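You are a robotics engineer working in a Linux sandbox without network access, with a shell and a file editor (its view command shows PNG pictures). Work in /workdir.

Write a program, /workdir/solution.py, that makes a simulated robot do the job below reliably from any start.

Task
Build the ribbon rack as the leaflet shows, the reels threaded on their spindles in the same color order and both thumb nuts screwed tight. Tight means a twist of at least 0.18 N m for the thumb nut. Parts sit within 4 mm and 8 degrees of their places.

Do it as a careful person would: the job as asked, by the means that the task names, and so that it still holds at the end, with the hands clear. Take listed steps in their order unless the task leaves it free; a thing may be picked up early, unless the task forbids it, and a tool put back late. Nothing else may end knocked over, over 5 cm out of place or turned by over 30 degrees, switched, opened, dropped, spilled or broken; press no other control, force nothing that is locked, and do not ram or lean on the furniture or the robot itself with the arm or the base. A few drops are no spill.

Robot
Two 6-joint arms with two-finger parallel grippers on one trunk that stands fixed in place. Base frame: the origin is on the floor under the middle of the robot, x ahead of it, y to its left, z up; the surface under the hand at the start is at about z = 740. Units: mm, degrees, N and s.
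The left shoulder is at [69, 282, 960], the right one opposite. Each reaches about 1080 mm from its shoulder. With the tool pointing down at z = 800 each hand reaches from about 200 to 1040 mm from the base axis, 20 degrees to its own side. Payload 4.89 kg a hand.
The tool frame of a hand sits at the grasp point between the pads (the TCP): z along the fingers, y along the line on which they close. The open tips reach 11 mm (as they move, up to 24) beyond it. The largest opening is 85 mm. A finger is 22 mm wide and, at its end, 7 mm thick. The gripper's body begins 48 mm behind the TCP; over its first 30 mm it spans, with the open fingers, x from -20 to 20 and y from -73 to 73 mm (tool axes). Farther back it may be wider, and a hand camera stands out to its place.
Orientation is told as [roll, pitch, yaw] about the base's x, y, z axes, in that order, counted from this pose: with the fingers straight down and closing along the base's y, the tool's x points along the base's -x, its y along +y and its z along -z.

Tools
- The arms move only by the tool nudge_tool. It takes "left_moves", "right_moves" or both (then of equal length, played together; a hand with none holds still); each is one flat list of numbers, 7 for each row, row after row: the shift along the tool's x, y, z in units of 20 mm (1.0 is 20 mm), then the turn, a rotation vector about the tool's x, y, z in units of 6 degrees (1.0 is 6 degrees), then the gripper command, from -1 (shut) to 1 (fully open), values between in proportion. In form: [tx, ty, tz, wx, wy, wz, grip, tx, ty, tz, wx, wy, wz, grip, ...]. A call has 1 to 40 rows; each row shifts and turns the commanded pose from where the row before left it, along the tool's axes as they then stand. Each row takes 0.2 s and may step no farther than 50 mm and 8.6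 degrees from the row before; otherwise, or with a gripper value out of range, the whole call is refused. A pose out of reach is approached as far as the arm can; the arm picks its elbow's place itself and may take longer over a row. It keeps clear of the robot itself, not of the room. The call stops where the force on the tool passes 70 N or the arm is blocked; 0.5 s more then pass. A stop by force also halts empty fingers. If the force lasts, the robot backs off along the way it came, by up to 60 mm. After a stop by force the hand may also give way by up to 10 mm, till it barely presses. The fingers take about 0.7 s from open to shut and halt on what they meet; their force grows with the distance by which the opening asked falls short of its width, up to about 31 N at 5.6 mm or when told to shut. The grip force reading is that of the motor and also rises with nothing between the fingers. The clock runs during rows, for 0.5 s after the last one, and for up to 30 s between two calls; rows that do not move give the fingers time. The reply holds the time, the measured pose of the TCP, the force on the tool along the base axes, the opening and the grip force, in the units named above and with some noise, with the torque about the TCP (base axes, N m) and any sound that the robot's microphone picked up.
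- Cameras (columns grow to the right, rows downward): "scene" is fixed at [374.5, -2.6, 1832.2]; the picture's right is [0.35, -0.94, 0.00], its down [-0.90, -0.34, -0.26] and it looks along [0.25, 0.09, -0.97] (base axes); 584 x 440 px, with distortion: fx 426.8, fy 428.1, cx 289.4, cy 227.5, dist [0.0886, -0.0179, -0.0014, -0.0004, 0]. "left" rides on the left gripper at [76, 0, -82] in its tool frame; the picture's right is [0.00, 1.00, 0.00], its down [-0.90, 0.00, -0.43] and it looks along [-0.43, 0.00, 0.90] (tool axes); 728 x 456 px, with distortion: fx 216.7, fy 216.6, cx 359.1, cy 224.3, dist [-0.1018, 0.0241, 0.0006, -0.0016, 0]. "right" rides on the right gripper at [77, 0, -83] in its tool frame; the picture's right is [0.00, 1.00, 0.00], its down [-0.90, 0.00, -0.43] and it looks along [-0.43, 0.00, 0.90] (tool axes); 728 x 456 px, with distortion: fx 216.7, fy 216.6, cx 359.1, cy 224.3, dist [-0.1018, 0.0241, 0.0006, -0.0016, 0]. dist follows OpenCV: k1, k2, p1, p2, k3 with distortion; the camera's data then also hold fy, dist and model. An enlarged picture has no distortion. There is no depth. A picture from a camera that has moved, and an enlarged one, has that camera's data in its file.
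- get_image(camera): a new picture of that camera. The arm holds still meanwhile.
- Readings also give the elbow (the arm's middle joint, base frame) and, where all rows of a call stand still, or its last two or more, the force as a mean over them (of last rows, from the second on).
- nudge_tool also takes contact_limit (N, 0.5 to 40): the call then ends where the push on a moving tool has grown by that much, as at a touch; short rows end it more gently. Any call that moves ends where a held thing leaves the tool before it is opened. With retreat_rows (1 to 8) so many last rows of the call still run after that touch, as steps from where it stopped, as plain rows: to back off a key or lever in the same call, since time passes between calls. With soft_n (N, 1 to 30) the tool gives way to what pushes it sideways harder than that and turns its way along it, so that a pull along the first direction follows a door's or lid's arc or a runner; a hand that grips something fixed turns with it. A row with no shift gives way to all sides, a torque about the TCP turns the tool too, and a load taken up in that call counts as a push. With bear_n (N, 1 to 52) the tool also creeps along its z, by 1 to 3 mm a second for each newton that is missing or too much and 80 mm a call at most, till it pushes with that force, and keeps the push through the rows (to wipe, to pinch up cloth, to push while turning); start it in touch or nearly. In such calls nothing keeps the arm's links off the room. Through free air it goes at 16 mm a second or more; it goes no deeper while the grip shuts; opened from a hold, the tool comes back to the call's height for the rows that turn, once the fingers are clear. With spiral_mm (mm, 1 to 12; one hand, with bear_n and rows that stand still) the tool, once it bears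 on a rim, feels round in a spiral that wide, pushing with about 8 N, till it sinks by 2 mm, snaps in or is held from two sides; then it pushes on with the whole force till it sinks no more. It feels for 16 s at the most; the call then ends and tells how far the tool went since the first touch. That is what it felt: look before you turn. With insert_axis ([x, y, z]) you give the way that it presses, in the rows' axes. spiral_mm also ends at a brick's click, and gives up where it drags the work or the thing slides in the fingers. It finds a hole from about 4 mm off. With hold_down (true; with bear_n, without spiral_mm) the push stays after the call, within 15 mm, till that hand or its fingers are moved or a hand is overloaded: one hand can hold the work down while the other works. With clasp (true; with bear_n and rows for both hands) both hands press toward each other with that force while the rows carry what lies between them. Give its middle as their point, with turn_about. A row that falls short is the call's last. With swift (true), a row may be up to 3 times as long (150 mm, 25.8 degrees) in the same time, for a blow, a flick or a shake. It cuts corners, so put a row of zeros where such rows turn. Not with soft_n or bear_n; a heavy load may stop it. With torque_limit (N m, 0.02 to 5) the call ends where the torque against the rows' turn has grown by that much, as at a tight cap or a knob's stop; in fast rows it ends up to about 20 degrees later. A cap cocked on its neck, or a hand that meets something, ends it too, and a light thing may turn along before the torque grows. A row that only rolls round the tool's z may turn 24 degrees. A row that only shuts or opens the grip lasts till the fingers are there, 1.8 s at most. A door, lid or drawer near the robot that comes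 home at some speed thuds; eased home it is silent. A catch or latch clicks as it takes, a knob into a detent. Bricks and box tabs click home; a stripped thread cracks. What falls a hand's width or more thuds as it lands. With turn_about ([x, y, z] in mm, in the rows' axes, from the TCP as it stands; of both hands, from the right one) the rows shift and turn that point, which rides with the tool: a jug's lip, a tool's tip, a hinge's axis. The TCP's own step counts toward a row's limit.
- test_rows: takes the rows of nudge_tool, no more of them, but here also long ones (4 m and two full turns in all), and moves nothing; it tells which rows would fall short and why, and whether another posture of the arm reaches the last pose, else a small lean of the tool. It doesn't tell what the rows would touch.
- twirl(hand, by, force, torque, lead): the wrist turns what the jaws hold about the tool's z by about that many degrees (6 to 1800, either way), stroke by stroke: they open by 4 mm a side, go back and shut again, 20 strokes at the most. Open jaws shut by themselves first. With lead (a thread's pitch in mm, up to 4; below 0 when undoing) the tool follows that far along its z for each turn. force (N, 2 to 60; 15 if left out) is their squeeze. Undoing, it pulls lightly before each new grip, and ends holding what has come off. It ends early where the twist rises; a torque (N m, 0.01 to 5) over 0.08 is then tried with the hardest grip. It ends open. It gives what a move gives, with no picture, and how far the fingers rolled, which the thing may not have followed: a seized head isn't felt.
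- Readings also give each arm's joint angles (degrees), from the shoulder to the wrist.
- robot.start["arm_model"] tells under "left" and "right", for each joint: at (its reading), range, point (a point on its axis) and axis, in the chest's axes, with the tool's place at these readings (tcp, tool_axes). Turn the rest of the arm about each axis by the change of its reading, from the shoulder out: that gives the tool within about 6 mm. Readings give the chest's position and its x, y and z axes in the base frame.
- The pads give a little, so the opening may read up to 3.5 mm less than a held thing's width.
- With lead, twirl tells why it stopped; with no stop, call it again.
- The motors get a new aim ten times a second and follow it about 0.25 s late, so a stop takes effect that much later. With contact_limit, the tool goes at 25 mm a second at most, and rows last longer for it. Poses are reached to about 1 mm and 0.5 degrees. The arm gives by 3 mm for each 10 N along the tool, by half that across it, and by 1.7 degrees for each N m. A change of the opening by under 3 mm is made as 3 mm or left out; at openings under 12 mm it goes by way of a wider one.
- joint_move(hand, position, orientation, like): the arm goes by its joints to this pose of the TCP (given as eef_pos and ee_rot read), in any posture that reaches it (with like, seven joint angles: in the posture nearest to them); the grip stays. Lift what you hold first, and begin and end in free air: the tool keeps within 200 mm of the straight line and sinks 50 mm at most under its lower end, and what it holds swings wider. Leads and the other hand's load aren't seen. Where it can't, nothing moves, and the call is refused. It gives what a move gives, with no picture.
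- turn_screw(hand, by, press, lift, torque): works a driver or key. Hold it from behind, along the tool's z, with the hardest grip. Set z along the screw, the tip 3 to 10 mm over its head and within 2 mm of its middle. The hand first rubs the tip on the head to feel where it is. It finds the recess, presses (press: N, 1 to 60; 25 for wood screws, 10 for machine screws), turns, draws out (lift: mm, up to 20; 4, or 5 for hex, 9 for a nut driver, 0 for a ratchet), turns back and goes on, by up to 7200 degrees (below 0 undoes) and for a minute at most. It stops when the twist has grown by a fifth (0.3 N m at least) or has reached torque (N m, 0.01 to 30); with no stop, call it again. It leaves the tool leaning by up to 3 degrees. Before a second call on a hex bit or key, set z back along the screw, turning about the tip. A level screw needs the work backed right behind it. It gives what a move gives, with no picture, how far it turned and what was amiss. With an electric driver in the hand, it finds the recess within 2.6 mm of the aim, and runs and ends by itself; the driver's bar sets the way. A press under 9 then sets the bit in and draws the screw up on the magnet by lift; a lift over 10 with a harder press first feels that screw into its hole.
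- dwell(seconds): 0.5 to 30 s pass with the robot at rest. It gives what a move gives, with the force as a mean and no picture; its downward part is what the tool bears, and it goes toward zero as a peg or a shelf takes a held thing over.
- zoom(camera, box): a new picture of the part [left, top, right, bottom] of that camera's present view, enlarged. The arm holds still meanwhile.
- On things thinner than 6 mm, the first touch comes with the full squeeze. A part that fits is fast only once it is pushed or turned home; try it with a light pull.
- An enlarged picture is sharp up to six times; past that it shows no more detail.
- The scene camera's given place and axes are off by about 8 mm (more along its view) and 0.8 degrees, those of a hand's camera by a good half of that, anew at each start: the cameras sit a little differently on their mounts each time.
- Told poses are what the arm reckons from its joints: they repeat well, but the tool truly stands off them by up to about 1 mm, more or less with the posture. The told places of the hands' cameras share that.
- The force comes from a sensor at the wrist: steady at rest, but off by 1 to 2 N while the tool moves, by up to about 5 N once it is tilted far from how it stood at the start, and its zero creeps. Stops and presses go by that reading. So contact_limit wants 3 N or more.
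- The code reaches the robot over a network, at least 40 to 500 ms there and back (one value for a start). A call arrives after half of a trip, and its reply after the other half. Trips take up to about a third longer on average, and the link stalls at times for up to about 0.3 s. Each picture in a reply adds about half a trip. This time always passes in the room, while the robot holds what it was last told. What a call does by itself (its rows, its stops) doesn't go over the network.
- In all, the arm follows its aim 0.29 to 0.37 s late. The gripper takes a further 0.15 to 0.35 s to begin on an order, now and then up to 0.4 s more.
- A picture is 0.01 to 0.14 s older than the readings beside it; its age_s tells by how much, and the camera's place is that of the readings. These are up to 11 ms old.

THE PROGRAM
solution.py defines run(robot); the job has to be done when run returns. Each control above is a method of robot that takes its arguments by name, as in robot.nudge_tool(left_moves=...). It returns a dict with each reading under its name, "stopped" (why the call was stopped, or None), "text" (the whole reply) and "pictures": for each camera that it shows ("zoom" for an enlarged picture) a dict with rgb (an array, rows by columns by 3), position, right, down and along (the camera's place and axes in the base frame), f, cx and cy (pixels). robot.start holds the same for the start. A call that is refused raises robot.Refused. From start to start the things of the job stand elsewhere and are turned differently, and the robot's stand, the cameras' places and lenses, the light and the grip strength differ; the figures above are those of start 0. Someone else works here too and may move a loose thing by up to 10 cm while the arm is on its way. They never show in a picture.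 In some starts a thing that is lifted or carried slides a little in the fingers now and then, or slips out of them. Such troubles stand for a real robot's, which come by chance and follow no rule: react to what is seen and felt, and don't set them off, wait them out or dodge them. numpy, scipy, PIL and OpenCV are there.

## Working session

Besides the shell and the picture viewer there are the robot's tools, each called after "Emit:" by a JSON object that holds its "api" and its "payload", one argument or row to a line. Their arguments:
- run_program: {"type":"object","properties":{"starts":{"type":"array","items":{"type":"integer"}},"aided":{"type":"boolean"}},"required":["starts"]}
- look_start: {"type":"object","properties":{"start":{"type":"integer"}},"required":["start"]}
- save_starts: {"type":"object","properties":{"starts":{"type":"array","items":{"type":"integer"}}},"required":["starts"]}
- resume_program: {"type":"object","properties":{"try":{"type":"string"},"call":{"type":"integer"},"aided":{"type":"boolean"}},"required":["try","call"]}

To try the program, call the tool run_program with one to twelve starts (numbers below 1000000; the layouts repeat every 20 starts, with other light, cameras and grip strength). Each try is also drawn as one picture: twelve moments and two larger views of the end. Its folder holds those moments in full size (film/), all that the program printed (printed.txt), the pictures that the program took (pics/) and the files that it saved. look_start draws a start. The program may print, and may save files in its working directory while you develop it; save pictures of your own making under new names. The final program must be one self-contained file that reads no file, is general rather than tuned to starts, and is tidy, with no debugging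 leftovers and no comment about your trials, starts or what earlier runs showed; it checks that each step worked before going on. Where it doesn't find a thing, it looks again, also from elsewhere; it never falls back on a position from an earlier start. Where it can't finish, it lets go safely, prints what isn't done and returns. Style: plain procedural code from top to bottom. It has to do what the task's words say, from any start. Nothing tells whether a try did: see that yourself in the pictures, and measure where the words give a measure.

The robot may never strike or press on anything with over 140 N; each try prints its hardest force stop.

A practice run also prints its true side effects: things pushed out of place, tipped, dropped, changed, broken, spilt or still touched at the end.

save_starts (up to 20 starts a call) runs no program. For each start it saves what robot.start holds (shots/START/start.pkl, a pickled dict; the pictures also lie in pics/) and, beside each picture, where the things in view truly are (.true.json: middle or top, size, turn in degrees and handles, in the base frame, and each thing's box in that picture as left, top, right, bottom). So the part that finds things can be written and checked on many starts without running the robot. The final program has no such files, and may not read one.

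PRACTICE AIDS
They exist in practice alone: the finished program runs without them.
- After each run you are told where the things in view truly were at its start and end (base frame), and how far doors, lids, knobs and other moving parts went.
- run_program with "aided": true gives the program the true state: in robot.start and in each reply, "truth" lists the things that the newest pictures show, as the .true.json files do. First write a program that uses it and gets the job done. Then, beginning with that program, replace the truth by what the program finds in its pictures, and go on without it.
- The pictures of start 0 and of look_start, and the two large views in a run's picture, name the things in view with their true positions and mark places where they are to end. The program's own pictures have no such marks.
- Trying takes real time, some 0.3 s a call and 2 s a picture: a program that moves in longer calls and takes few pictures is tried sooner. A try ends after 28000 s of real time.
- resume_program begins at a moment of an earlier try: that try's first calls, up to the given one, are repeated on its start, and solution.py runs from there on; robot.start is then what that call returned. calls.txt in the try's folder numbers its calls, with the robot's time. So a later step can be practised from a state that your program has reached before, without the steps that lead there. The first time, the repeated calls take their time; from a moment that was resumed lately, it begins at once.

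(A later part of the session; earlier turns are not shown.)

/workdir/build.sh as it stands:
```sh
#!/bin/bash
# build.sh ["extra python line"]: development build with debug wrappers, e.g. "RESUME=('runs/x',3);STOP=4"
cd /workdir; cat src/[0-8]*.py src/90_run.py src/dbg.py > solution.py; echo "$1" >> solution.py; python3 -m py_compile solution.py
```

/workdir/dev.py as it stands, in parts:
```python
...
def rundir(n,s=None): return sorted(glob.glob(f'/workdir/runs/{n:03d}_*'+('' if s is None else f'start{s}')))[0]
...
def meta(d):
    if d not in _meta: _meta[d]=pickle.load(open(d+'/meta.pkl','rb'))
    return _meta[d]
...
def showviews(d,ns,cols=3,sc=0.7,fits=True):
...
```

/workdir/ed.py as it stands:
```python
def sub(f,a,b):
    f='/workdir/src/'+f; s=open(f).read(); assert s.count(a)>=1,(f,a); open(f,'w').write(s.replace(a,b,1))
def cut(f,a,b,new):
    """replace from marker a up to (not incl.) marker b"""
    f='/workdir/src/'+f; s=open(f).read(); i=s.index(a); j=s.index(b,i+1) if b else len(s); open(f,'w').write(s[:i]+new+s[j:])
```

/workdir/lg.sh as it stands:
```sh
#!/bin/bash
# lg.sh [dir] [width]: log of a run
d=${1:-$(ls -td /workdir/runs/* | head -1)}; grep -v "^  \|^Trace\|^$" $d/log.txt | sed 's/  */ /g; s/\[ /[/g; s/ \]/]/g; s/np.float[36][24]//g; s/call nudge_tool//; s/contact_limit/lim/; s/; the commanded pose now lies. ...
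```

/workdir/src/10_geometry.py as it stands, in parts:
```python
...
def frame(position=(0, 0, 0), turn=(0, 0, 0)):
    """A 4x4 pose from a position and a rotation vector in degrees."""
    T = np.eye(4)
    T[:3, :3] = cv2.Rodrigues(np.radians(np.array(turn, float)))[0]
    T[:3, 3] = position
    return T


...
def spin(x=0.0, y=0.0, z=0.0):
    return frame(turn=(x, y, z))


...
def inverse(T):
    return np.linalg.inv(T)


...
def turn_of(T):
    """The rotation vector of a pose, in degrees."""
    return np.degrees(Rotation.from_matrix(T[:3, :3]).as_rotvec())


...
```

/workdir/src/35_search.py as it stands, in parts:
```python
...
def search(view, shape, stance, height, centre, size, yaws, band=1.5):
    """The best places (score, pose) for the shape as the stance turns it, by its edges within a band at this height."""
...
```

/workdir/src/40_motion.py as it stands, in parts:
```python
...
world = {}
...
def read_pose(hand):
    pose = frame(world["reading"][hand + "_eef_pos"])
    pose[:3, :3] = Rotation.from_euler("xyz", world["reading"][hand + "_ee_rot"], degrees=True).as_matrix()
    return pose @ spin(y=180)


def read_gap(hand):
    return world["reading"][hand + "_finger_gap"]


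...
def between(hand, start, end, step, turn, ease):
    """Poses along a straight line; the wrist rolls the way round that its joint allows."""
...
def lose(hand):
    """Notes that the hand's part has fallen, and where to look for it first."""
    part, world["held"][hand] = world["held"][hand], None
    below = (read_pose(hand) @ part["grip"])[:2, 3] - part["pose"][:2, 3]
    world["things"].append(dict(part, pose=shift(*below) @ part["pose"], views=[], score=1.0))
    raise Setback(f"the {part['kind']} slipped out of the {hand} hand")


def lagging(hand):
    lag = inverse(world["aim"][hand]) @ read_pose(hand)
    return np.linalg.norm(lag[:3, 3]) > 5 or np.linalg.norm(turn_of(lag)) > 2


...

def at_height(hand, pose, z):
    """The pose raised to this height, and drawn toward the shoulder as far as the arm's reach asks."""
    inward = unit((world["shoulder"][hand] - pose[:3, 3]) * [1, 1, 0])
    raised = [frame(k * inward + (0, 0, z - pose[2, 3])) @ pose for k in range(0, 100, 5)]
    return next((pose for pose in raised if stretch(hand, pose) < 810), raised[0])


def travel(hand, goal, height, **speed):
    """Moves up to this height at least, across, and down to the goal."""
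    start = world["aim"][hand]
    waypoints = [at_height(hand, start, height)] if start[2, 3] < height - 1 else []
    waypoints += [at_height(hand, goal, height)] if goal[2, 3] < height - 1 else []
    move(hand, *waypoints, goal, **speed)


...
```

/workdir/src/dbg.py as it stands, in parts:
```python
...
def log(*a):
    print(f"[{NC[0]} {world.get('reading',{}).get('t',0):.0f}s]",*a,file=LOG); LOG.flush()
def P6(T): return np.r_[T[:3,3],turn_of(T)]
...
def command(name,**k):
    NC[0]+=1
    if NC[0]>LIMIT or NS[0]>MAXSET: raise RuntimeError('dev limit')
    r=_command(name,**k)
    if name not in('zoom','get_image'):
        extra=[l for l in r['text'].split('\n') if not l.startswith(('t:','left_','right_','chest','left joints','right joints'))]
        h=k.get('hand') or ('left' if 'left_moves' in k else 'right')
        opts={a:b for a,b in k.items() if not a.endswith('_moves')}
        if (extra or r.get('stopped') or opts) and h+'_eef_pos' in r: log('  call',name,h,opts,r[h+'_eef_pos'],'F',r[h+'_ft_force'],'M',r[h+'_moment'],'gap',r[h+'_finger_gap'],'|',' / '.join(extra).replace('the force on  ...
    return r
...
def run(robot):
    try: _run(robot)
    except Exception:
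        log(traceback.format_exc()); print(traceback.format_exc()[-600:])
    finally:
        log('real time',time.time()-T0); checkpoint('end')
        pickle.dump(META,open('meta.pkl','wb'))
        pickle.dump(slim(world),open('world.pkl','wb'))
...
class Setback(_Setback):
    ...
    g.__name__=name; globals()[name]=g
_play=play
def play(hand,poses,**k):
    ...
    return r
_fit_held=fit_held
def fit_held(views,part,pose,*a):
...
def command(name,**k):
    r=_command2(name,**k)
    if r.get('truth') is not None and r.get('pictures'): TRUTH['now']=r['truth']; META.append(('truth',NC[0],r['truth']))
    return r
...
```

```bash
cd /workdir && python3 - <<'E'
from ed import *
cut('40_motion.py','def lagging','def at_height','''def lag(hand):
    """How far the hand is from its commanded pose, with a degree counted as 3 mm."""
    error = inverse(world["aim"][hand]) @ read_pose(hand)
    return max(np.linalg.norm(error[:3, 3]), 3 * np.linalg.norm(turn_of(error)))


def play(hand, poses, **options):
    """Sends the hand through these poses, one a row. Returns why it was stopped, or None."""
    for first in range(0, len(poses), 40):
        rows = []
        for pose in poses[first:first + 40]:
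            step = inverse(world["aim"][hand]) @ pose
            rows += [*step[:3, 3] / 20, *turn_of(step) / 6, world["opening"][hand] / 42.5 - 1]
            world["aim"][hand] = pose
        stopped = command("nudge_tool", **{hand + "_moves": [float(x) for x in rows]}, **options)["stopped"]
        if stopped or "bear_n" in options:
            # A touch or a push changes the commanded position, but not the commanded attitude.
            world["aim"][hand] = frame((read_pose(hand) - pose)[:3, 3]) @ pose
            if not options or lag(hand) > 5:
                world["aim"][hand] = read_pose(hand)
        for holder, part in world["held"].items():
            if part and read_gap(holder) < max(part["gap"] - 5, part["gap"] / 3):
                lose(holder)
        if stopped:
            return stopped
    return None


def move(hand, *waypoints, step=40.0, turn=8.2, slack=5.0):
    """Moves through free air by way of these poses; the rows' drift is made up where it exceeds the slack."""
    poses = [world["aim"][hand]]
    for waypoint in waypoints:
        poses += between(hand, poses[-1], waypoint, step, turn, ease=True)
    stopped = play(hand, poses[1:] + poses[-1:])
    if not stopped and lag(hand) > slack:
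        force = np.linalg.norm(command("dwell", seconds=1.0)[hand + "_ft_force"])
        if lag(hand) > 15 or (lag(hand) > slack and force > 8):
            stopped = "it fell short"
        elif lag(hand) > slack:
            world["aim"][hand] = read_pose(hand)
            stopped = play(hand, between(hand, world["aim"][hand], poses[-1], 10, 4, ease=True))
    if stopped:
        raise Setback(f"the {hand} hand did not get there: {stopped}")


''')
sub('40_motion.py','''def travel(hand, goal, height, **speed):''','''def travel(hand, goal, height, step=40.0):''')
sub('40_motion.py','''move(hand, *waypoints, goal, **speed)''','''move(hand, *waypoints, goal, step=step, slack=2.5)''')
cut('dbg.py','_play=play','_fit_held','''_lag=lag
def lag(hand):
    r=_lag(hand)
    if r>2.5 and world.get('lagn')!=NC[0]: world['lagn']=NC[0]; log('LAG',hand,round(r,1),P6(world['aim'][hand]@spin(y=180)),P6(read_pose(hand)@spin(y=180)))
    return r
''')
sub('dbg.py',"if name not in('zoom','get_image'):","if name not in('zoom','get_image','dwell'):")
E
cat > sm.sh <<'E'
#!/bin/bash
# sm.sh n: short summary of the last n runs
for d in $(ls -td /workdir/runs/* | head -${1:-1} | tac); do echo "## $d $(grep -c 'LAG' $d/log.txt) lags $(grep 'real time' $d/log.txt)"; python3 /workdir/sm.py $d; done
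E
cat > sm.py <<'E'
import sys,re
L=open(sys.argv[1]+'/log.txt').read().split('\n'); out=[]
for l in L:
    m=re.match(r'\[(\d+) (\d+)s\] +(.*)',l)
    if not m:
        if l.strip(): out.append('\n'+l[:150])
        continue
    n,t,r=m.groups()
    if r.startswith('==='): out.append(f"\n{n}:{r.split()[3][4:]}")
    elif r.startswith('SETBACK'): out.append(f"<<{n} {r[8:90]}>>")
    elif r.startswith('lower'): out.append('h'+r.split()[-1])
    elif r.startswith('examine'):
        if r.endswith('None'): out.append(f"{n}:None({r.split()[2]})")
        else:
            a=r.split('->')[1]; sh=float(a.split(',')[3]); c=re.findall(r"\]', ([\d.]+), ([\d.]+)\)",a)
            if sh<0.82 or (c and float(c[0][1])-float(c[0][0])<0.17): out.append(f"{n}:ex({r.split()[2][:9]} {sh} {c})")
    elif r.startswith('sight_part'):
        s=float(r.split(']')[1].split()[0])
        if s<0.75: out.append(f"{n}:sight{s}")
    elif r.startswith('find_base'):
        if float(r.split()[-1])<0.85: out.append(f"{n}:base{r.split()[-1]}")
    elif r.startswith('measure_held'):
        s=float(r.split(']')[1].split()[0]); te=re.search(r'TE \[(.*?)\]',r)
        e=max(abs(float(x)) for x in te.group(1).split()) if te else 0
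        if s<0.75 or e>2.2: out.append(f"{n}:held({r.split()[2]} {s} TE{e})")
    elif r.startswith(('tip_over','hand_over','put_down')): out.append(f"{n}:{r.split()[0]}")
    elif r.startswith('survey') and '[' in r: out.append('S')
    elif 'twirl' in r: out.append('tw'+''.join(re.findall(r'rolled: (\d+)',r))+('T' if 'torque asked' in r else '['+r.split('stopped:')[1][:70]+']' if 'stopped:' in r else ''))
    if re.search('sound|heard|thud|crack|click',r): out.append(f"{n}:"+r.split('|')[-1][-70:])
print(' '.join(out).strip().replace('\n',' | '))
E
chmod +x sm.sh; ./sm.sh 1; ./build.sh
```

```text
## /workdir/runs/027_start43 0 lags [546 1467s] real time 1027.3080022335052Traceback (most recent call last):
  File "/workdir/sm.py", line 15, in <module>
    a=r.split('->')[1]; sh=float(a.split(',')[3]); c=re.findall(r"\]', ([\d.]+), ([\d.]+)\)",a)
                           ~~~~~^^^^^^^^^^^^^^^^^
ValueError: could not convert string to float: ' 0.93)'
```

Emit:
{"api": "run_program", "payload": {
  "starts": [40,41,44],
  "aided": true
}}

```text
start 40: the program ran to its end; ended at 1571 s after 629 calls; force stops 0; side effects: none; picture: runs/028_start40/film.png
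truly, at the start (base frame, mm): rack base middle [735.0, 50.0, 759.0], turned -90.0 degrees; slotted side middle [775.0, 205.0, 793.0], turned -90.0 degrees; keeper strip middle [732.0, 344.0, 756.0], turned 84.0 degrees; slotted side middle [775.0, 265.0, 793.0], turned -90.0 degrees; keeper strip middle [628.0, 466.0, 752.0], turned -15.0 degrees; spindle middle [765.0, 386.0, 765.0], turned 90.0 degrees; ribbon reel middle [770.0, -230.0, 759.0], turned 25.0 degrees; ribbon reel middle [600.0, -130.0, 759.0], turned -90.0 degrees; ribbon reel middle [544.0, -47.0, 759.0], turned 87.0 degrees; ribbon reel middle [817.0, -106.0, 759.0], turned 94.0 degrees; spindle middle [765.0, 436.0, 765.0], turned 90.0 degrees; ribbon reel middle [634.0, -246.0, 759.0], turned 149.0 degrees; ribbon reel middle [787.0, -325.0, 759.0], turned -48.0 degrees; ribbon reel middle [700.0, -130.0, 759.0], turned -90.0 degrees; ribbon reel middle [621.0, -355.0, 759.0], turned 159.0 degrees; guide hoop middle [585.0, 235.0, 774.0], turned -90.0 degrees
truly, at the end (base frame, mm): rack base middle [737.0, 50.0, 759.0], turned -90.0 degrees; slotted side middle [750.0, -19.0, 797.0], turned -90.0 degrees; keeper strip middle [749.0, -19.0, 825.0], turned 90.0 degrees; slotted side middle [751.0, 119.0, 797.0], turned -90.0 degrees; keeper strip middle [750.0, 120.0, 825.0], turned -89.0 degrees; spindle middle [715.0, 48.0, 805.0], turned 180.0 degrees; ribbon reel middle [715.0, 96.0, 803.0], turned 0.0 degrees; ribbon reel middle [715.0, 73.0, 803.0], turned 179.0 degrees; ribbon reel middle [715.0, 23.0, 803.0], turned 180.0 degrees; ribbon reel middle [715.0, 1.0, 803.0], turned 180.0 degrees; spindle middle [787.0, 48.0, 805.0], turned 180.0 degrees; ribbon reel middle [787.0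, 96.0, 803.0], turned 0.0 degrees; ribbon reel middle [787.0, 74.0, 803.0], turned 180.0 degrees; ribbon reel middle [787.0, 23.0, 803.0], turned 0.0 degrees; ribbon reel middle [787.0, 1.0, 803.0], turned 180.0 degrees; guide hoop middle [664.0, 49.0, 778.0], turned -90.0 degrees
The ribbon rack is built.

start 41: the program ran to its end; ended at 611 s after 248 calls; force stops 0; side effects: none; picture: runs/028_start41/film.png
truly, at the start (base frame, mm): rack base middle [676.0, -46.0, 759.0], turned -91.0 degrees; slotted side middle [719.0, 108.0, 793.0], turned -91.0 degrees; keeper strip middle [492.0, 168.0, 756.0], turned 165.0 degrees; slotted side middle [720.0, 168.0, 793.0], turned -91.0 degrees; keeper strip middle [671.0, 229.0, 756.0], turned -66.0 degrees; spindle middle [712.0, 289.0, 765.0], turned 89.0 degrees; ribbon reel middle [736.0, -317.0, 759.0], turned -91.0 degrees; ribbon reel middle [485.0, -177.0, 759.0], turned 111.0 degrees; ribbon reel middle [511.0, -403.0, 759.0], turned 57.0 degrees; ribbon reel middle [738.0, -227.0, 759.0], turned -91.0 degrees; spindle middle [713.0, 339.0, 765.0], turned 89.0 degrees; ribbon reel middle [512.0, -309.0, 759.0], turned -173.0 degrees; ribbon reel middle [785.0, -407.0, 759.0], turned 123.0 degrees; ribbon reel middle [624.0, -197.0, 759.0], turned 108.0 degrees; ribbon reel middle [608.0, -323.0, 759.0], turned -35.0 degrees; guide hoop middle [530.0, 142.0, 774.0], turned -91.0 degrees
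truly, at the end (base frame, mm): rack base middle [676.0, -46.0, 759.0], turned -91.0 degrees; slotted side middle [719.0, 108.0, 793.0], turned -91.0 degrees; keeper strip middle [492.0, 168.0, 756.0], turned 165.0 degrees; slotted side middle [720.0, 168.0, 793.0], turned -91.0 degrees; keeper strip middle [671.0, 229.0, 756.0], turned -66.0 degrees; spindle middle [712.0, 289.0, 765.0], turned 89.0 degrees; ribbon reel middle [736.0, -317.0, 759.0], turned -91.0 degrees; ribbon reel middle [485.0, -177.0, 759.0], turned 111.0 degrees; ribbon reel middle [511.0, -403.0, 759.0], turned 57.0 degrees; ribbon reel middle [738.0, -227.0, 759.0], turned -91.0 degrees; spindle middle [713.0, 339.0, 765.0], turned 89.0 degrees; ribbon reel middle [512.0, -309.0, 759.0], turned -173.0 degrees; ribbon reel middle [785.0, -407.0, 759.0], turned 123.0 degrees; ribbon reel middle [624.0, -197.0, 759.0], turned 108.0 degrees; ribbon reel middle [608.0, -323.0, 759.0], turned -35.0 degrees; guide hoop middle [530.0, 142.0, 774.0], turned -91.0 degrees
 set_opening
    play(hand, [world["aim"][hand]])
    ~~~~^^^^^^^^^^^^^^^^^^^^^^^^^^^^
  File "solution.py", line 586, in play
    stopped = command("nudge_tool", **{hand + "_moves": [float(x) for x in rows]}, **options)["stopped"]
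              ~~~~~~~^^^^^^^^^^^^^^^^^^^^^^^^^^^^^^^^^^^^^^^^^^^^^^^^^^^^^^^^^^^^^^^^^^^^^^^^
  File "solution.py", line 1726, in command
    r=_command2(name,**k)
  File "solution.py", line 1637, in command
    if NC[0]>LIMIT or NS[0]>MAXSET: raise RuntimeError('dev limit')
                                    ^^^^^^^^^^^^^^^^^^^^^^^^^^^^^^^
RuntimeError: dev limit

start 44: the program ran to its end; ended at 314 s after 150 calls; force stops 0; side effects: ribbon spindle is still touched; ribbon reel purple is still touched; picture: runs/028_start44/film.png
truly, at the start (base frame, mm): rack base middle [585.0, -100.0, 759.0], turned -90.0 degrees; slotted side middle [625.0, 55.0, 793.0], turned -90.0 degrees; keeper strip middle [419.0, 290.0, 756.0], turned -13.0 degrees; slotted side middle [625.0, 115.0, 793.0], turned -90.0 degrees; keeper strip middle [492.0, 201.0, 756.0], turned 171.0 degrees; spindle middle [615.0, 236.0, 765.0], turned 90.0 degrees; ribbon reel middle [728.0, -371.0, 757.0], turned 143.0 degrees; ribbon reel middle [428.0, -143.0, 759.0], turned 110.0 degrees; ribbon reel middle [421.0, -455.0, 759.0], turned 160.0 degrees; ribbon reel middle [640.0, -310.0, 759.0], turned 1.0 degrees; spindle middle [615.0, 286.0, 765.0], turned 90.0 degrees; ribbon reel middle [551.0, -509.0, 759.0], turned -179.0 degrees; ribbon reel middle [660.0, -523.0, 759.0], turned -8.0 degrees; ribbon reel middle [550.0, -280.0, 759.0], turned -90.0 degrees; ribbon reel middle [556.0, -412.0, 759.0], turned -141.0 degrees; guide hoop middle [435.0, 85.0, 774.0], turned -90.0 degrees
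truly, at the end (base frame, mm): rack base middle [585.0, -100.0, 759.0], turned -90.0 degrees; slotted side middle [599.0, -169.0, 797.0], turned -90.0 degrees; keeper strip middle [419.0, 290.0, 756.0], turned -13.0 degrees; slotted side middle [598.0, -31.0, 797.0], turned -90.0 degrees; keeper strip middle [492.0, 201.0, 756.0], turned 171.0 degrees; spindle middle [476.0, -48.0, 883.0], turned -30.0 degrees; ribbon reel middle [728.0, -371.0, 757.0], turned 143.0 degrees; ribbon reel middle [428.0, -143.0, 759.0], turned 110.0 degrees; ribbon reel middle [421.0, -455.0, 759.0], turned 160.0 degrees; ribbon reel middle [640.0, -310.0, 759.0], turned 1.0 degrees; spindle middle [615.0, 286.0, 765.0], turned 90.0 degrees; ribbon reel middle [551.0, -509.0, 759.0], turned -179.0 degrees; ribbon reel middle [505.0, -408.0, 891.0], turned -5.0 degrees; ribbon reel middle [550.0, -280.0, 759.0], turned -90.0 degrees; ribbon reel middle [556.0, -412.0, 759.0], turned -141.0 degrees; guide hoop middle [435.0, 85.0, 774.0], turned -90.0 degrees
Stopped, as the right hand did not get there: it fell short. Not done: the back spindle, the front spindle, the right keeper strip, the left keeper strip, the right thumb nut, the left thumb nut, the guide hoop.
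File "solution.py", line 605, in move
    stopped = play(hand, poses[1:] + poses[-1:])
  File "solution.py", line 586, in play
    stopped = command("nudge_tool", **{hand + "_moves": [float(x) for x in rows]}, **options)["stopped"]
              ~~~~~~~^^^^^^^^^^^^^^^^^^^^^^^^^^^^^^^^^^^^^^^^^^^^^^^^^^^^^^^^^^^^^^^^^^^^^^^^
  File "solution.py", line 1726, in command
    r=_command2(name,**k)
  File "solution.py", line 1637, in command
    if NC[0]>LIMIT or NS[0]>MAXSET: raise RuntimeError('dev limit')
                                    ^^^^^^^^^^^^^^^^^^^^^^^^^^^^^^^
RuntimeError: dev limit
```

```bash
cd /workdir; ./sm.sh 3
```

```text
## /workdir/runs/028_start44 26 lags [151 314s] real time 219.0778329372406
0:are  | 40:side h0.29  | 69:side h0.62  | 99:spindle <<126 the right hand did not get there: it fell short>> <<128 the right hand did not get there: it fell short>> <<130 the right hand did not get there: it fell short>> <<132 the right hand did not get there: it fell short>> <<134 the right hand did not get there: it fell short>> <<136 the right hand did not get there: it fell short>> <<138 the right hand did not get there: it fell short>> <<140 the right hand did not get there: it fell short>> <<142 the right hand did not get there: it fell short>> <<144 the right hand did not get there: it fell short>> <<146 the right hand did not get there: it fell short>> <<148 the right hand did not get there: it fell short>> <<150 the right hand did not get there: it fell short>>  |   File "solution.py", line 1658, in run  |     try: _run(robot)  |          ~~~~^^^^^^^  |   File "solution.py", line 1625, in run  |     persist(clear_away)  |     ~~~~~~~^^^^^^^^^^^^  |   File "solution.py", line 1680, in persist  |     if step.__name__ in('back_off','clear_away'): return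 _persist(step,*a)  |                                                          ~~~~~~~~^^^^^^^^^  |   File "solution.py", line 1590, in persist  |     return step(*arguments)  |   File "solution.py", line 1603, in clear_away  |     put_down(hand)  |     ~~~~~~~~^^^^^^  |   File "solution.py", line 1696, in g  |     r=f(*a,**k); log(name,*fmt(r,*a)); return r  |   File "solution.py", line 1285, in put_down  |     carry(hand, shift(z=110) @ rest)  |     ~~~~~^^^^^^^^^^^^^^^^^^^^^^^^^^^  |   File "solution.py", line 1255, in carry  |     travel(hand, target @ inverse(part["grip"]), world["mat"] + 112 + max(hang, 25), step=30)  |     ~~~~~~^^^^^^^^^^^^^^^^^^^^^^^^^^^^^^^^^^^^^^^^^^^^^^^^^^^^^^^^^^^^^^^^^^^^^^^^^^^^^^^^^^^  |   File "solution.py", line 629, in travel  |     move(hand, *waypoints, goal, step=step, slack=2.5)  |     ~~~~^^^^^^^^^^^^^^^^^^^^^^^^^^^^^^^^^^^^^^^^^^^^^^  |   File "solution.py", line 605, in move  |     stopped = play(hand, poses[1:] + poses[-1:])  |   File "solution.py", line 586, in play  |     stopped = command("nudge_tool", **{hand + "_moves": [float(x) for x in rows]}, **options)["stopped"]  |               ~~~~~~~^^^^^^^^^^^^^^^^^^^^^^^^^^^^^^^^^^^^^^^^^^^^^^^^^^^^^^^^^^^^^^^^^^^^^^^^  |   File "solution.py", line 1726, in command  |     r=_command2(name,**k)  |   File "solution.py", line 1637, in command  |     if NC[0]>LIMIT or NS[0]>MAXSET: raise RuntimeError('dev limit')  |                                     ^^^^^^^^^^^^^^^^^^^^^^^^^^^^^^^  | RuntimeError: dev limit
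## /workdir/runs/028_start41 4 lags [249 611s] real time 576.7218818664551
0:are  | 40:side 45:None(side@720,165,821) 50:None(side@718,106,821) 55:None(side@720,168,821) S S S 67:None(side@723,168,818) S 74:None(side@718,106,821) S S S S 88:None(side@720,109,821) S S S 99:None(side@447,-468,755) S S S S S <<110 no side was found>> 117:None(side@722,168,821) 122:None(side@716,109,822) 127:None(side@720,168,821) S S S S 141:None(side@718,106,821) 146:None(side@720,166,821) S S S S 160:None(side@720,108,822) S S S S S S S S <<177 no side was found>> 186:None(side@722,168,821) S S S 198:None(side@722,166,821) S 205:None(side@720,166,821) 210:None(side@718,106,821) S S S S 226:None(side@720,108,821) S S S 237:None(side@447,-468,755) S S S S S <<248 no side was found>>  |   File "solution.py", line 1658, in run  |     try: _run(robot)  |          ~~~~^^^^^^^  |   File "solution.py", line 1618, in run  |     setback = persist(*step)  |   File "solution.py", line 1689, in persist  |     return _persist(step,*a)  |   File "solution.py", line 1586, in persist  |     back_off()  |     ~~~~~~~~^^  |   File "solution.py", line 1573, in back_off  |     set_opening(hand, max(world["opening"][hand], 35))  |     ~~~~~~~~~~~^^^^^^^^^^^^^^^^^^^^^^^^^^^^^^^^^^^^^^^  |   File "solution.py", line 640, in set_opening  |     play(hand, [world["aim"][hand]])  |     ~~~~^^^^^^^^^^^^^^^^^^^^^^^^^^^^  |   File "solution.py", line 586, in play  |     stopped = command("nudge_tool", **{hand + "_moves": [float(x) for x in rows]}, **options)["stopped"]  |               ~~~~~~~^^^^^^^^^^^^^^^^^^^^^^^^^^^^^^^^^^^^^^^^^^^^^^^^^^^^^^^^^^^^^^^^^^^^^^^^  |   File "solution.py", line 1726, in command  |     r=_command2(name,**k)  |   File "solution.py", line 1637, in command  |     if NC[0]>LIMIT or NS[0]>MAXSET: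 raise RuntimeError('dev limit')  |                                     ^^^^^^^^^^^^^^^^^^^^^^^^^^^^^^^  | RuntimeError: dev limit
## /workdir/runs/028_start40 21 lags [629 1571s] real time 1321.2890017032623Traceback (most recent call last):
  File "/workdir/sm.py", line 15, in <module>
    a=r.split('->')[1]; sh=float(a.split(',')[3]); c=re.findall(r"\]', ([\d.]+), ([\d.]+)\)",a)
                           ~~~~~^^^^^^^^^^^^^^^^^
ValueError: could not convert string to float: ' 0.99)'
```

```bash
cd /workdir && sed -i "s/sh=float(a.split(',')\[3\])/sh=float(a.split(',')[3].strip(' )'))/; s/        if l.strip(): out.append('\\\\n'+l\[:150\])/        if l.strip() and not l.startswith(' '): out.append('\\\\n'+l[:150])/" sm.py && sed -i 's#ls -td /workdir/runs/\* | head -${1:-1} | tac#ls -d /workdir/runs/* | tail -${1:-1}#' sm.sh && sed -i 's#ls -td /workdir/runs/\* | head -1#ls -d /workdir/runs/* | tail -1#' lg.sh && sed -i 's/print(traceback.format_exc()\[-600:\])/print(traceback.format_exc()[-100:])/' src/dbg.py; python3 sm.py runs/028_start40; grep LAG runs/028_start40/log.txt | sed 's/  */ /g' | cut -c1-120 | head -22;  ./lg.sh runs/028_start44 | sed -n '/^\[11[0-9]/,/^\[130/p' | head -20; python3 - <<'E'
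from dev import *
d=rundir(28,41)
print([m[1] for m in meta(d) if m[0]=='view' and 38<m[1]<60])
for m in meta(d):
    if m[0]=='fit' and 44 in m[1]: print(m[1],m[2],m[4][:3,3],round(m[5],2))
showviews(d,[42,44,47,49,52,54],sc=0.7)
E
```

```text
0:are  | 40:side h17.46 h0.72  | 68:side h16.9 h0.56  | 102:spindle 106:ex(spindle@7 0.77 []) 127:held(spindle 0.7 TE2.7) 136:held(spindle 0.76 TE2.8) 151:held(spindle 0.74 TE2.6) 189:held(spindle 0.74 TE0.6) 223:held(spindle 0.67 TE1.5) h-1.16  | 235:spindle 239:ex(spindle@7 0.73 []) <<241 the spindle is no longer where it was>> 249:None(spindle@766,386,766) 254:None(spindle@766,386,766) 259:None(spindle@766,386,766) S S 271:None(spindle@766,79,780) S S S S S S S S S S S 300:None(spindle@529,223,760) S S S <<306 no spindle was found>> 312:ex(spindle@7 0.74 []) 333:held(spindle 0.67 TE3.3) 336:held(spindle 0.63 TE2.6) 391:held(spindle 0.62 TE0.9) 403:held(spindle 0.71 TE1.4) 419:held(spindle 0.71 TE0.9) 429:held(spindle 0.73 TE1.3) h0.29  | 448:keeper h-0.84  | 478:keeper 496:sight0.73 h6.7 h-1.02  | 514:nut 531:base0.74 h-0.91 tw920 tw900 tw102T  | 553:nut 561:None(nut@557,227,777) h0.62 tw920 tw900 tw102T  | 597:hoop 617:held(hoop 0.9 TE7.3) 619:held(hoop 0.87 TE7.0) h-3.64
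[181 363s] LAG right 2.5 [561.28 -11.02 887.61 38.71 -67.64 51.06] [559.4 -11.1 885.9 38.72 -67.49 51.16]
[205 408s] LAG right 2.5 [559.71 -11.48 889.57 38.92 -67.54 51.21] [558.1 -11.5 887.6 38.98 -67.67 51.72]
[207 410s] LAG right 2.5 [568.14 -2.09 891.69 38.74 -67.6 50.42] [566.4 -2. 889.9 38.77 -67.99 50.63]
[260 513s] LAG right 2.7 [ 706.82 -350.63 974.09 0. 10. 0. ] [ 707.4 -348.3 975.4 -0.14 10. 0.51]
[261 515s] LAG right 2.7 [ 706.82 -350.63 974.09 0. 10. 0. ] [ 707.3 -348.5 975.6 -0.14 9.9 0.51]
[357 748s] LAG right 2.6 [620.48 -79.82 916.32 39.19 -67.48 51.04] [619.6 -78.9 914. 38.78 -67.68 51. ]
[358 749s] LAG right 2.8 [620.48 -79.82 916.32 39.19 -67.48 51.04] [619.7 -79. 913.8 38.82 -67.54 51.07]
[427 876s] LAG right 2.7 [620.08 -79.3 916.97 39.08 -67.73 50.84] [619.6 -79.9 914.4 39.18 -67.96 51.15]
[430 881s] LAG right 2.6 [ 620.08 -139.3 916.97 0. -0. 0. ] [ 620.2 -139.4 914.4 0. -0. 0.2]
[431 884s] LAG right 3.4 [ 430. -390. 988.58 0. -0. 0. ] [ 430.4 -390.9 985.3 0.1 0. 0.2]
[432 886s] LAG right 3.4 [ 430. -390. 988.58 0. -0. 0. ] [ 430.5 -390.8 985.3 0.1 0. 0.2]
[479 978s] LAG left 2.6 [640.17 504.57 879.54 -12.73 -17.71 16.86] [637.7 503.8 879.4 -12.75 -17.94 16.84]
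[480 980s] LAG left 2.6 [640.17 504.57 879.54 -12.73 -17.71 16.86] [637.7 503.8 879.4 -12.75 -17.94 16.84]
[515 1044s] LAG left 2.5 [430. 390. 988.58 0. -0. 0. ] [428.4 388.2 987.8 0.2 0. 0.2]
[517 1048s] LAG left 2.9 [430. 516.04 988.58 0. -0. 0. ] [427.7 514.3 988.1 0.3 0. 0.2]
[520 1056s] LAG right 3.0 [604.63 270.77 879.92 -0.9 4.11 43.12] [602.6 270.8 882.1 -0.84 4.07 43.16]
[521 1057s] LAG right 3.0 [604.63 270.77 879.92 -0.9 4.11 43.12] [602.6 270.7 882.1 -0.84 4.07 43.16]
[555 1276s] LAG left 2.5 [630.96 155.39 880.01 28.47 9.43 -6.51] [629.8 154.4 878. 28.76 9.44 -6.35]
[556 1278s] LAG left 2.5 [630.96 155.39 880.01 28.47 9.43 -6.51] [629.8 154.4 878. 28.76 9.44 -6.35]
[627 1568s] LAG left 3.6 [430. 390. 988.58 0. -0. 0. ] [428.7 386.7 987.9 0.2 0. 0.1]
[628 1570s] LAG left 3.6 [430. 390. 988.58 0. -0. 0. ] [428.8 386.7 987.9 0.2 0. 0.1]
[114 236s] examine right reel/purple@659,-523,770 t0 0.81 -> ('reel/purple@661,-523,770 t0 1.06', 1.09, 'TE', '[1. -0.5 0.2]', 0.06, 0.37)
[118 243s]  right {'lim': 6} [666.3, -525.0, 772.7] F [0.3, -0.8, 0.1] gap 67.3 | 
[120 247s] pick right reel/purple@661,-523,770 t0 0.96 [661.05 -523.49 770.19 -0.1 0.12 0.] gap 56.4 share 0.97
[124 257s] measure_held left spindle [-0.32 0.24 -12.83 0.47 -0.48 -0.01] 0.75 TE [-0.7 0.1 0.4]
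[124 257s] line_up left err [-0.02 1.31 0.11] [-0.29 -0.14 -0.21]
[125 259s]  right {} [461.2, -218.4, 912.0] F [2.5, 0.3, -1.2] gap 56.1 | right hand out of reach, approached as far as the arm can: row 2 (row 2: the arm would meet the robot's body; short by 6.0 mm 
[125 259s] LAG right 80.9 [411.19 -159.07 889.2 38.85 -67.69 51.03] [461.2 -218.4 912. 39.28 -67.88 51.03]
[126 261s] LAG right 80.9 [411.19 -159.07 889.2 38.85 -67.69 51.03] [461.2 -218.5 912. 39.26 -67.89 51.05]
[126 261s] SETBACK the right hand did not get there: it fell short
[127 263s] LAG right 81.5 [470.24 -229.12 916.37 39.28 -67.66 50.99] [520.6 -288.9 939.5 39.79 -67.95 51.02]
[128 264s] LAG right 81.3 [470.24 -229.12 916.37 39.28 -67.66 50.99] [520.5 -288.7 939.5 39.72 -67.98 50.94]
[128 264s] SETBACK the right hand did not get there: it fell short
[129 269s] LAG right 80.9 [460.5 -351.68 882.38 2.16 14.77 -14.94] [511.3 -410.8 903.9 2.7 14.62 -14.82]
[130 271s] LAG right 80.9 [460.5 -351.68 882.38 2.16 14.77 -14.94] [511.3 -410.8 904. 2.7 14.62 -14.82]
[40, 42, 44, 45, 47, 49, 50, 52, 54, 55, 57, 59]
[44, 42] side [746.9  167.03 820.52] 0.42
[44, 42] side [746.64 166.94 812.93] 0.27
[44, 42] side [746.73 167.04 819.87] 0.37
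[44, 42] side [746.85 167.02 820.53] 0.42
[44, 42] side [745.95 166.21 832.25] 0.33
```

View /workdir/v/m.png

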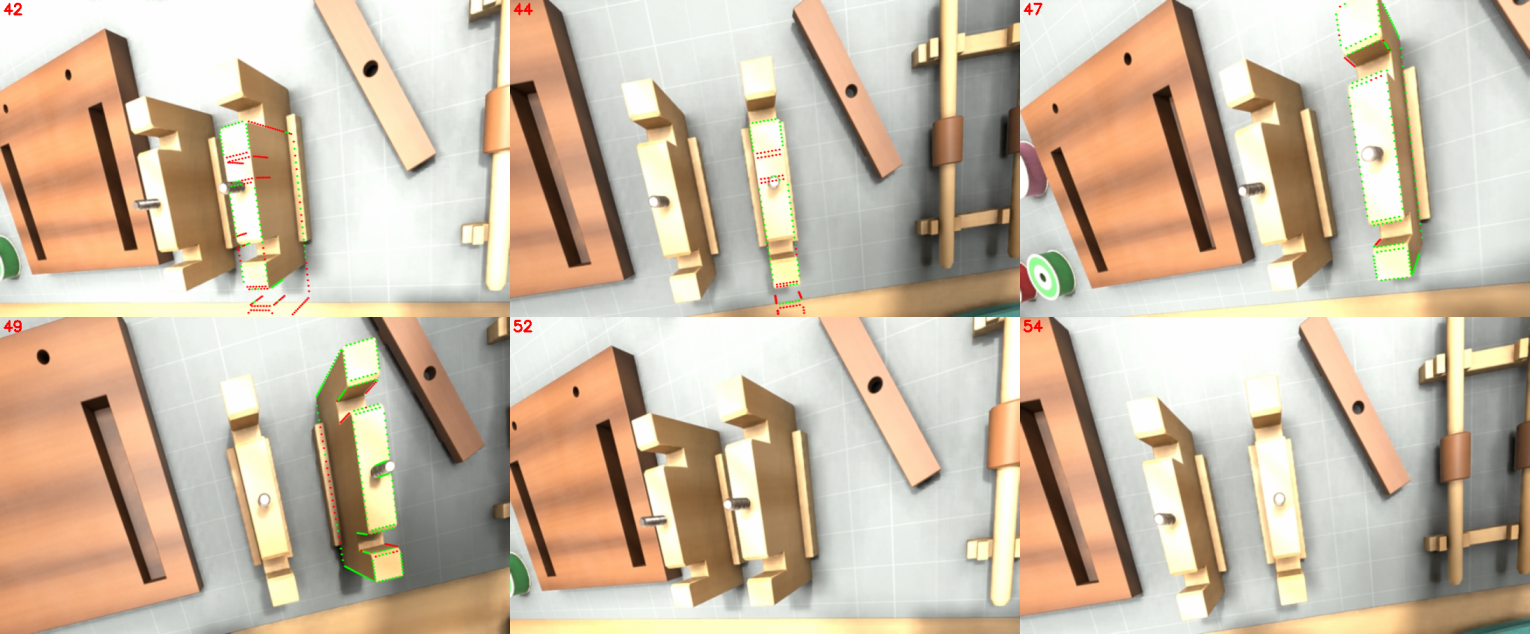

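```bash
cd /workdir && ls && wc -l src/*.py && cat src/00_head.py src/10_geometry.py
```

```text
__pycache__
build.sh
dev.py
ed.py
lg.sh
mont.py
pics
runs
sheet.py
shots
sm.py
sm.sh
solution.py
src
start0
t1.py
t2.py
t3.py
t4.py
t5.py
t6.py
t7.py
t8.py
t8b.py
t9.py
t_cal.py
tr.py
v
    8 src/00_head.py
   59 src/10_geometry.py
  110 src/20_shapes.py
   60 src/25_design.py
  184 src/30_vision.py
   69 src/35_search.py
  204 src/40_motion.py
  393 src/50_survey.py
  201 src/60_handling.py
  276 src/70_steps.py
   61 src/90_run.py
  109 src/dbg.py
   12 src/x_gather.py
   47 src/x_lib.py
 1793 total
"""Builds the ribbon rack of the leaflet: sides, two loaded spindles, keeper strips, thumb nuts, guide hoop.

Lengths are in mm, angles in degrees, forces in N; poses are 4x4 matrices in the robot's base frame.
"""
import cv2
import numpy as np
from scipy.optimize import least_squares, linear_sum_assignment
from scipy.spatial.transform import Rotation


# ---------------------------------------------------------------- geometry

def frame(position=(0, 0, 0), turn=(0, 0, 0)):
    """A 4x4 pose from a position and a rotation vector in degrees."""
    T = np.eye(4)
    T[:3, :3] = cv2.Rodrigues(np.radians(np.array(turn, float)))[0]
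    T[:3, 3] = position
    return T


def shift(x=0.0, y=0.0, z=0.0):
    return frame((x, y, z))


def spin(x=0.0, y=0.0, z=0.0):
    return frame(turn=(x, y, z))


def about(point, turn):
    """A turn about this point."""
    return frame(point, turn) @ frame(-np.asarray(point))


def inverse(T):
    return np.linalg.inv(T)


def apply(T, points):
    return np.asarray(points, float) @ T[:3, :3].T + T[:3, 3]


def turn_of(T):
    """The rotation vector of a pose, in degrees."""
    return np.degrees(Rotation.from_matrix(T[:3, :3]).as_rotvec())


def yaw_of(T):
    return np.degrees(np.arctan2(T[1, 0], T[0, 0]))


def unit(v):
    return v / np.maximum(np.linalg.norm(v, axis=-1, keepdims=True), 1e-9)


def distance(A, B):
    return np.linalg.norm(A[:3, 3] - B[:3, 3])


def turned_onto(a, b):
    """The least rotation that takes direction a to direction b."""
    axis = np.cross(a, b)
    return frame(turn=unit(axis) * np.degrees(np.arctan2(np.linalg.norm(axis), np.dot(a, b))))


def hand_pose(position, yaw=0.0, pitch=0.0):
    """A tool pose that points down; a positive pitch leans its tip toward its camera's side."""
    return frame(position, (0, 0, yaw)) @ spin(y=pitch + 180)
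```

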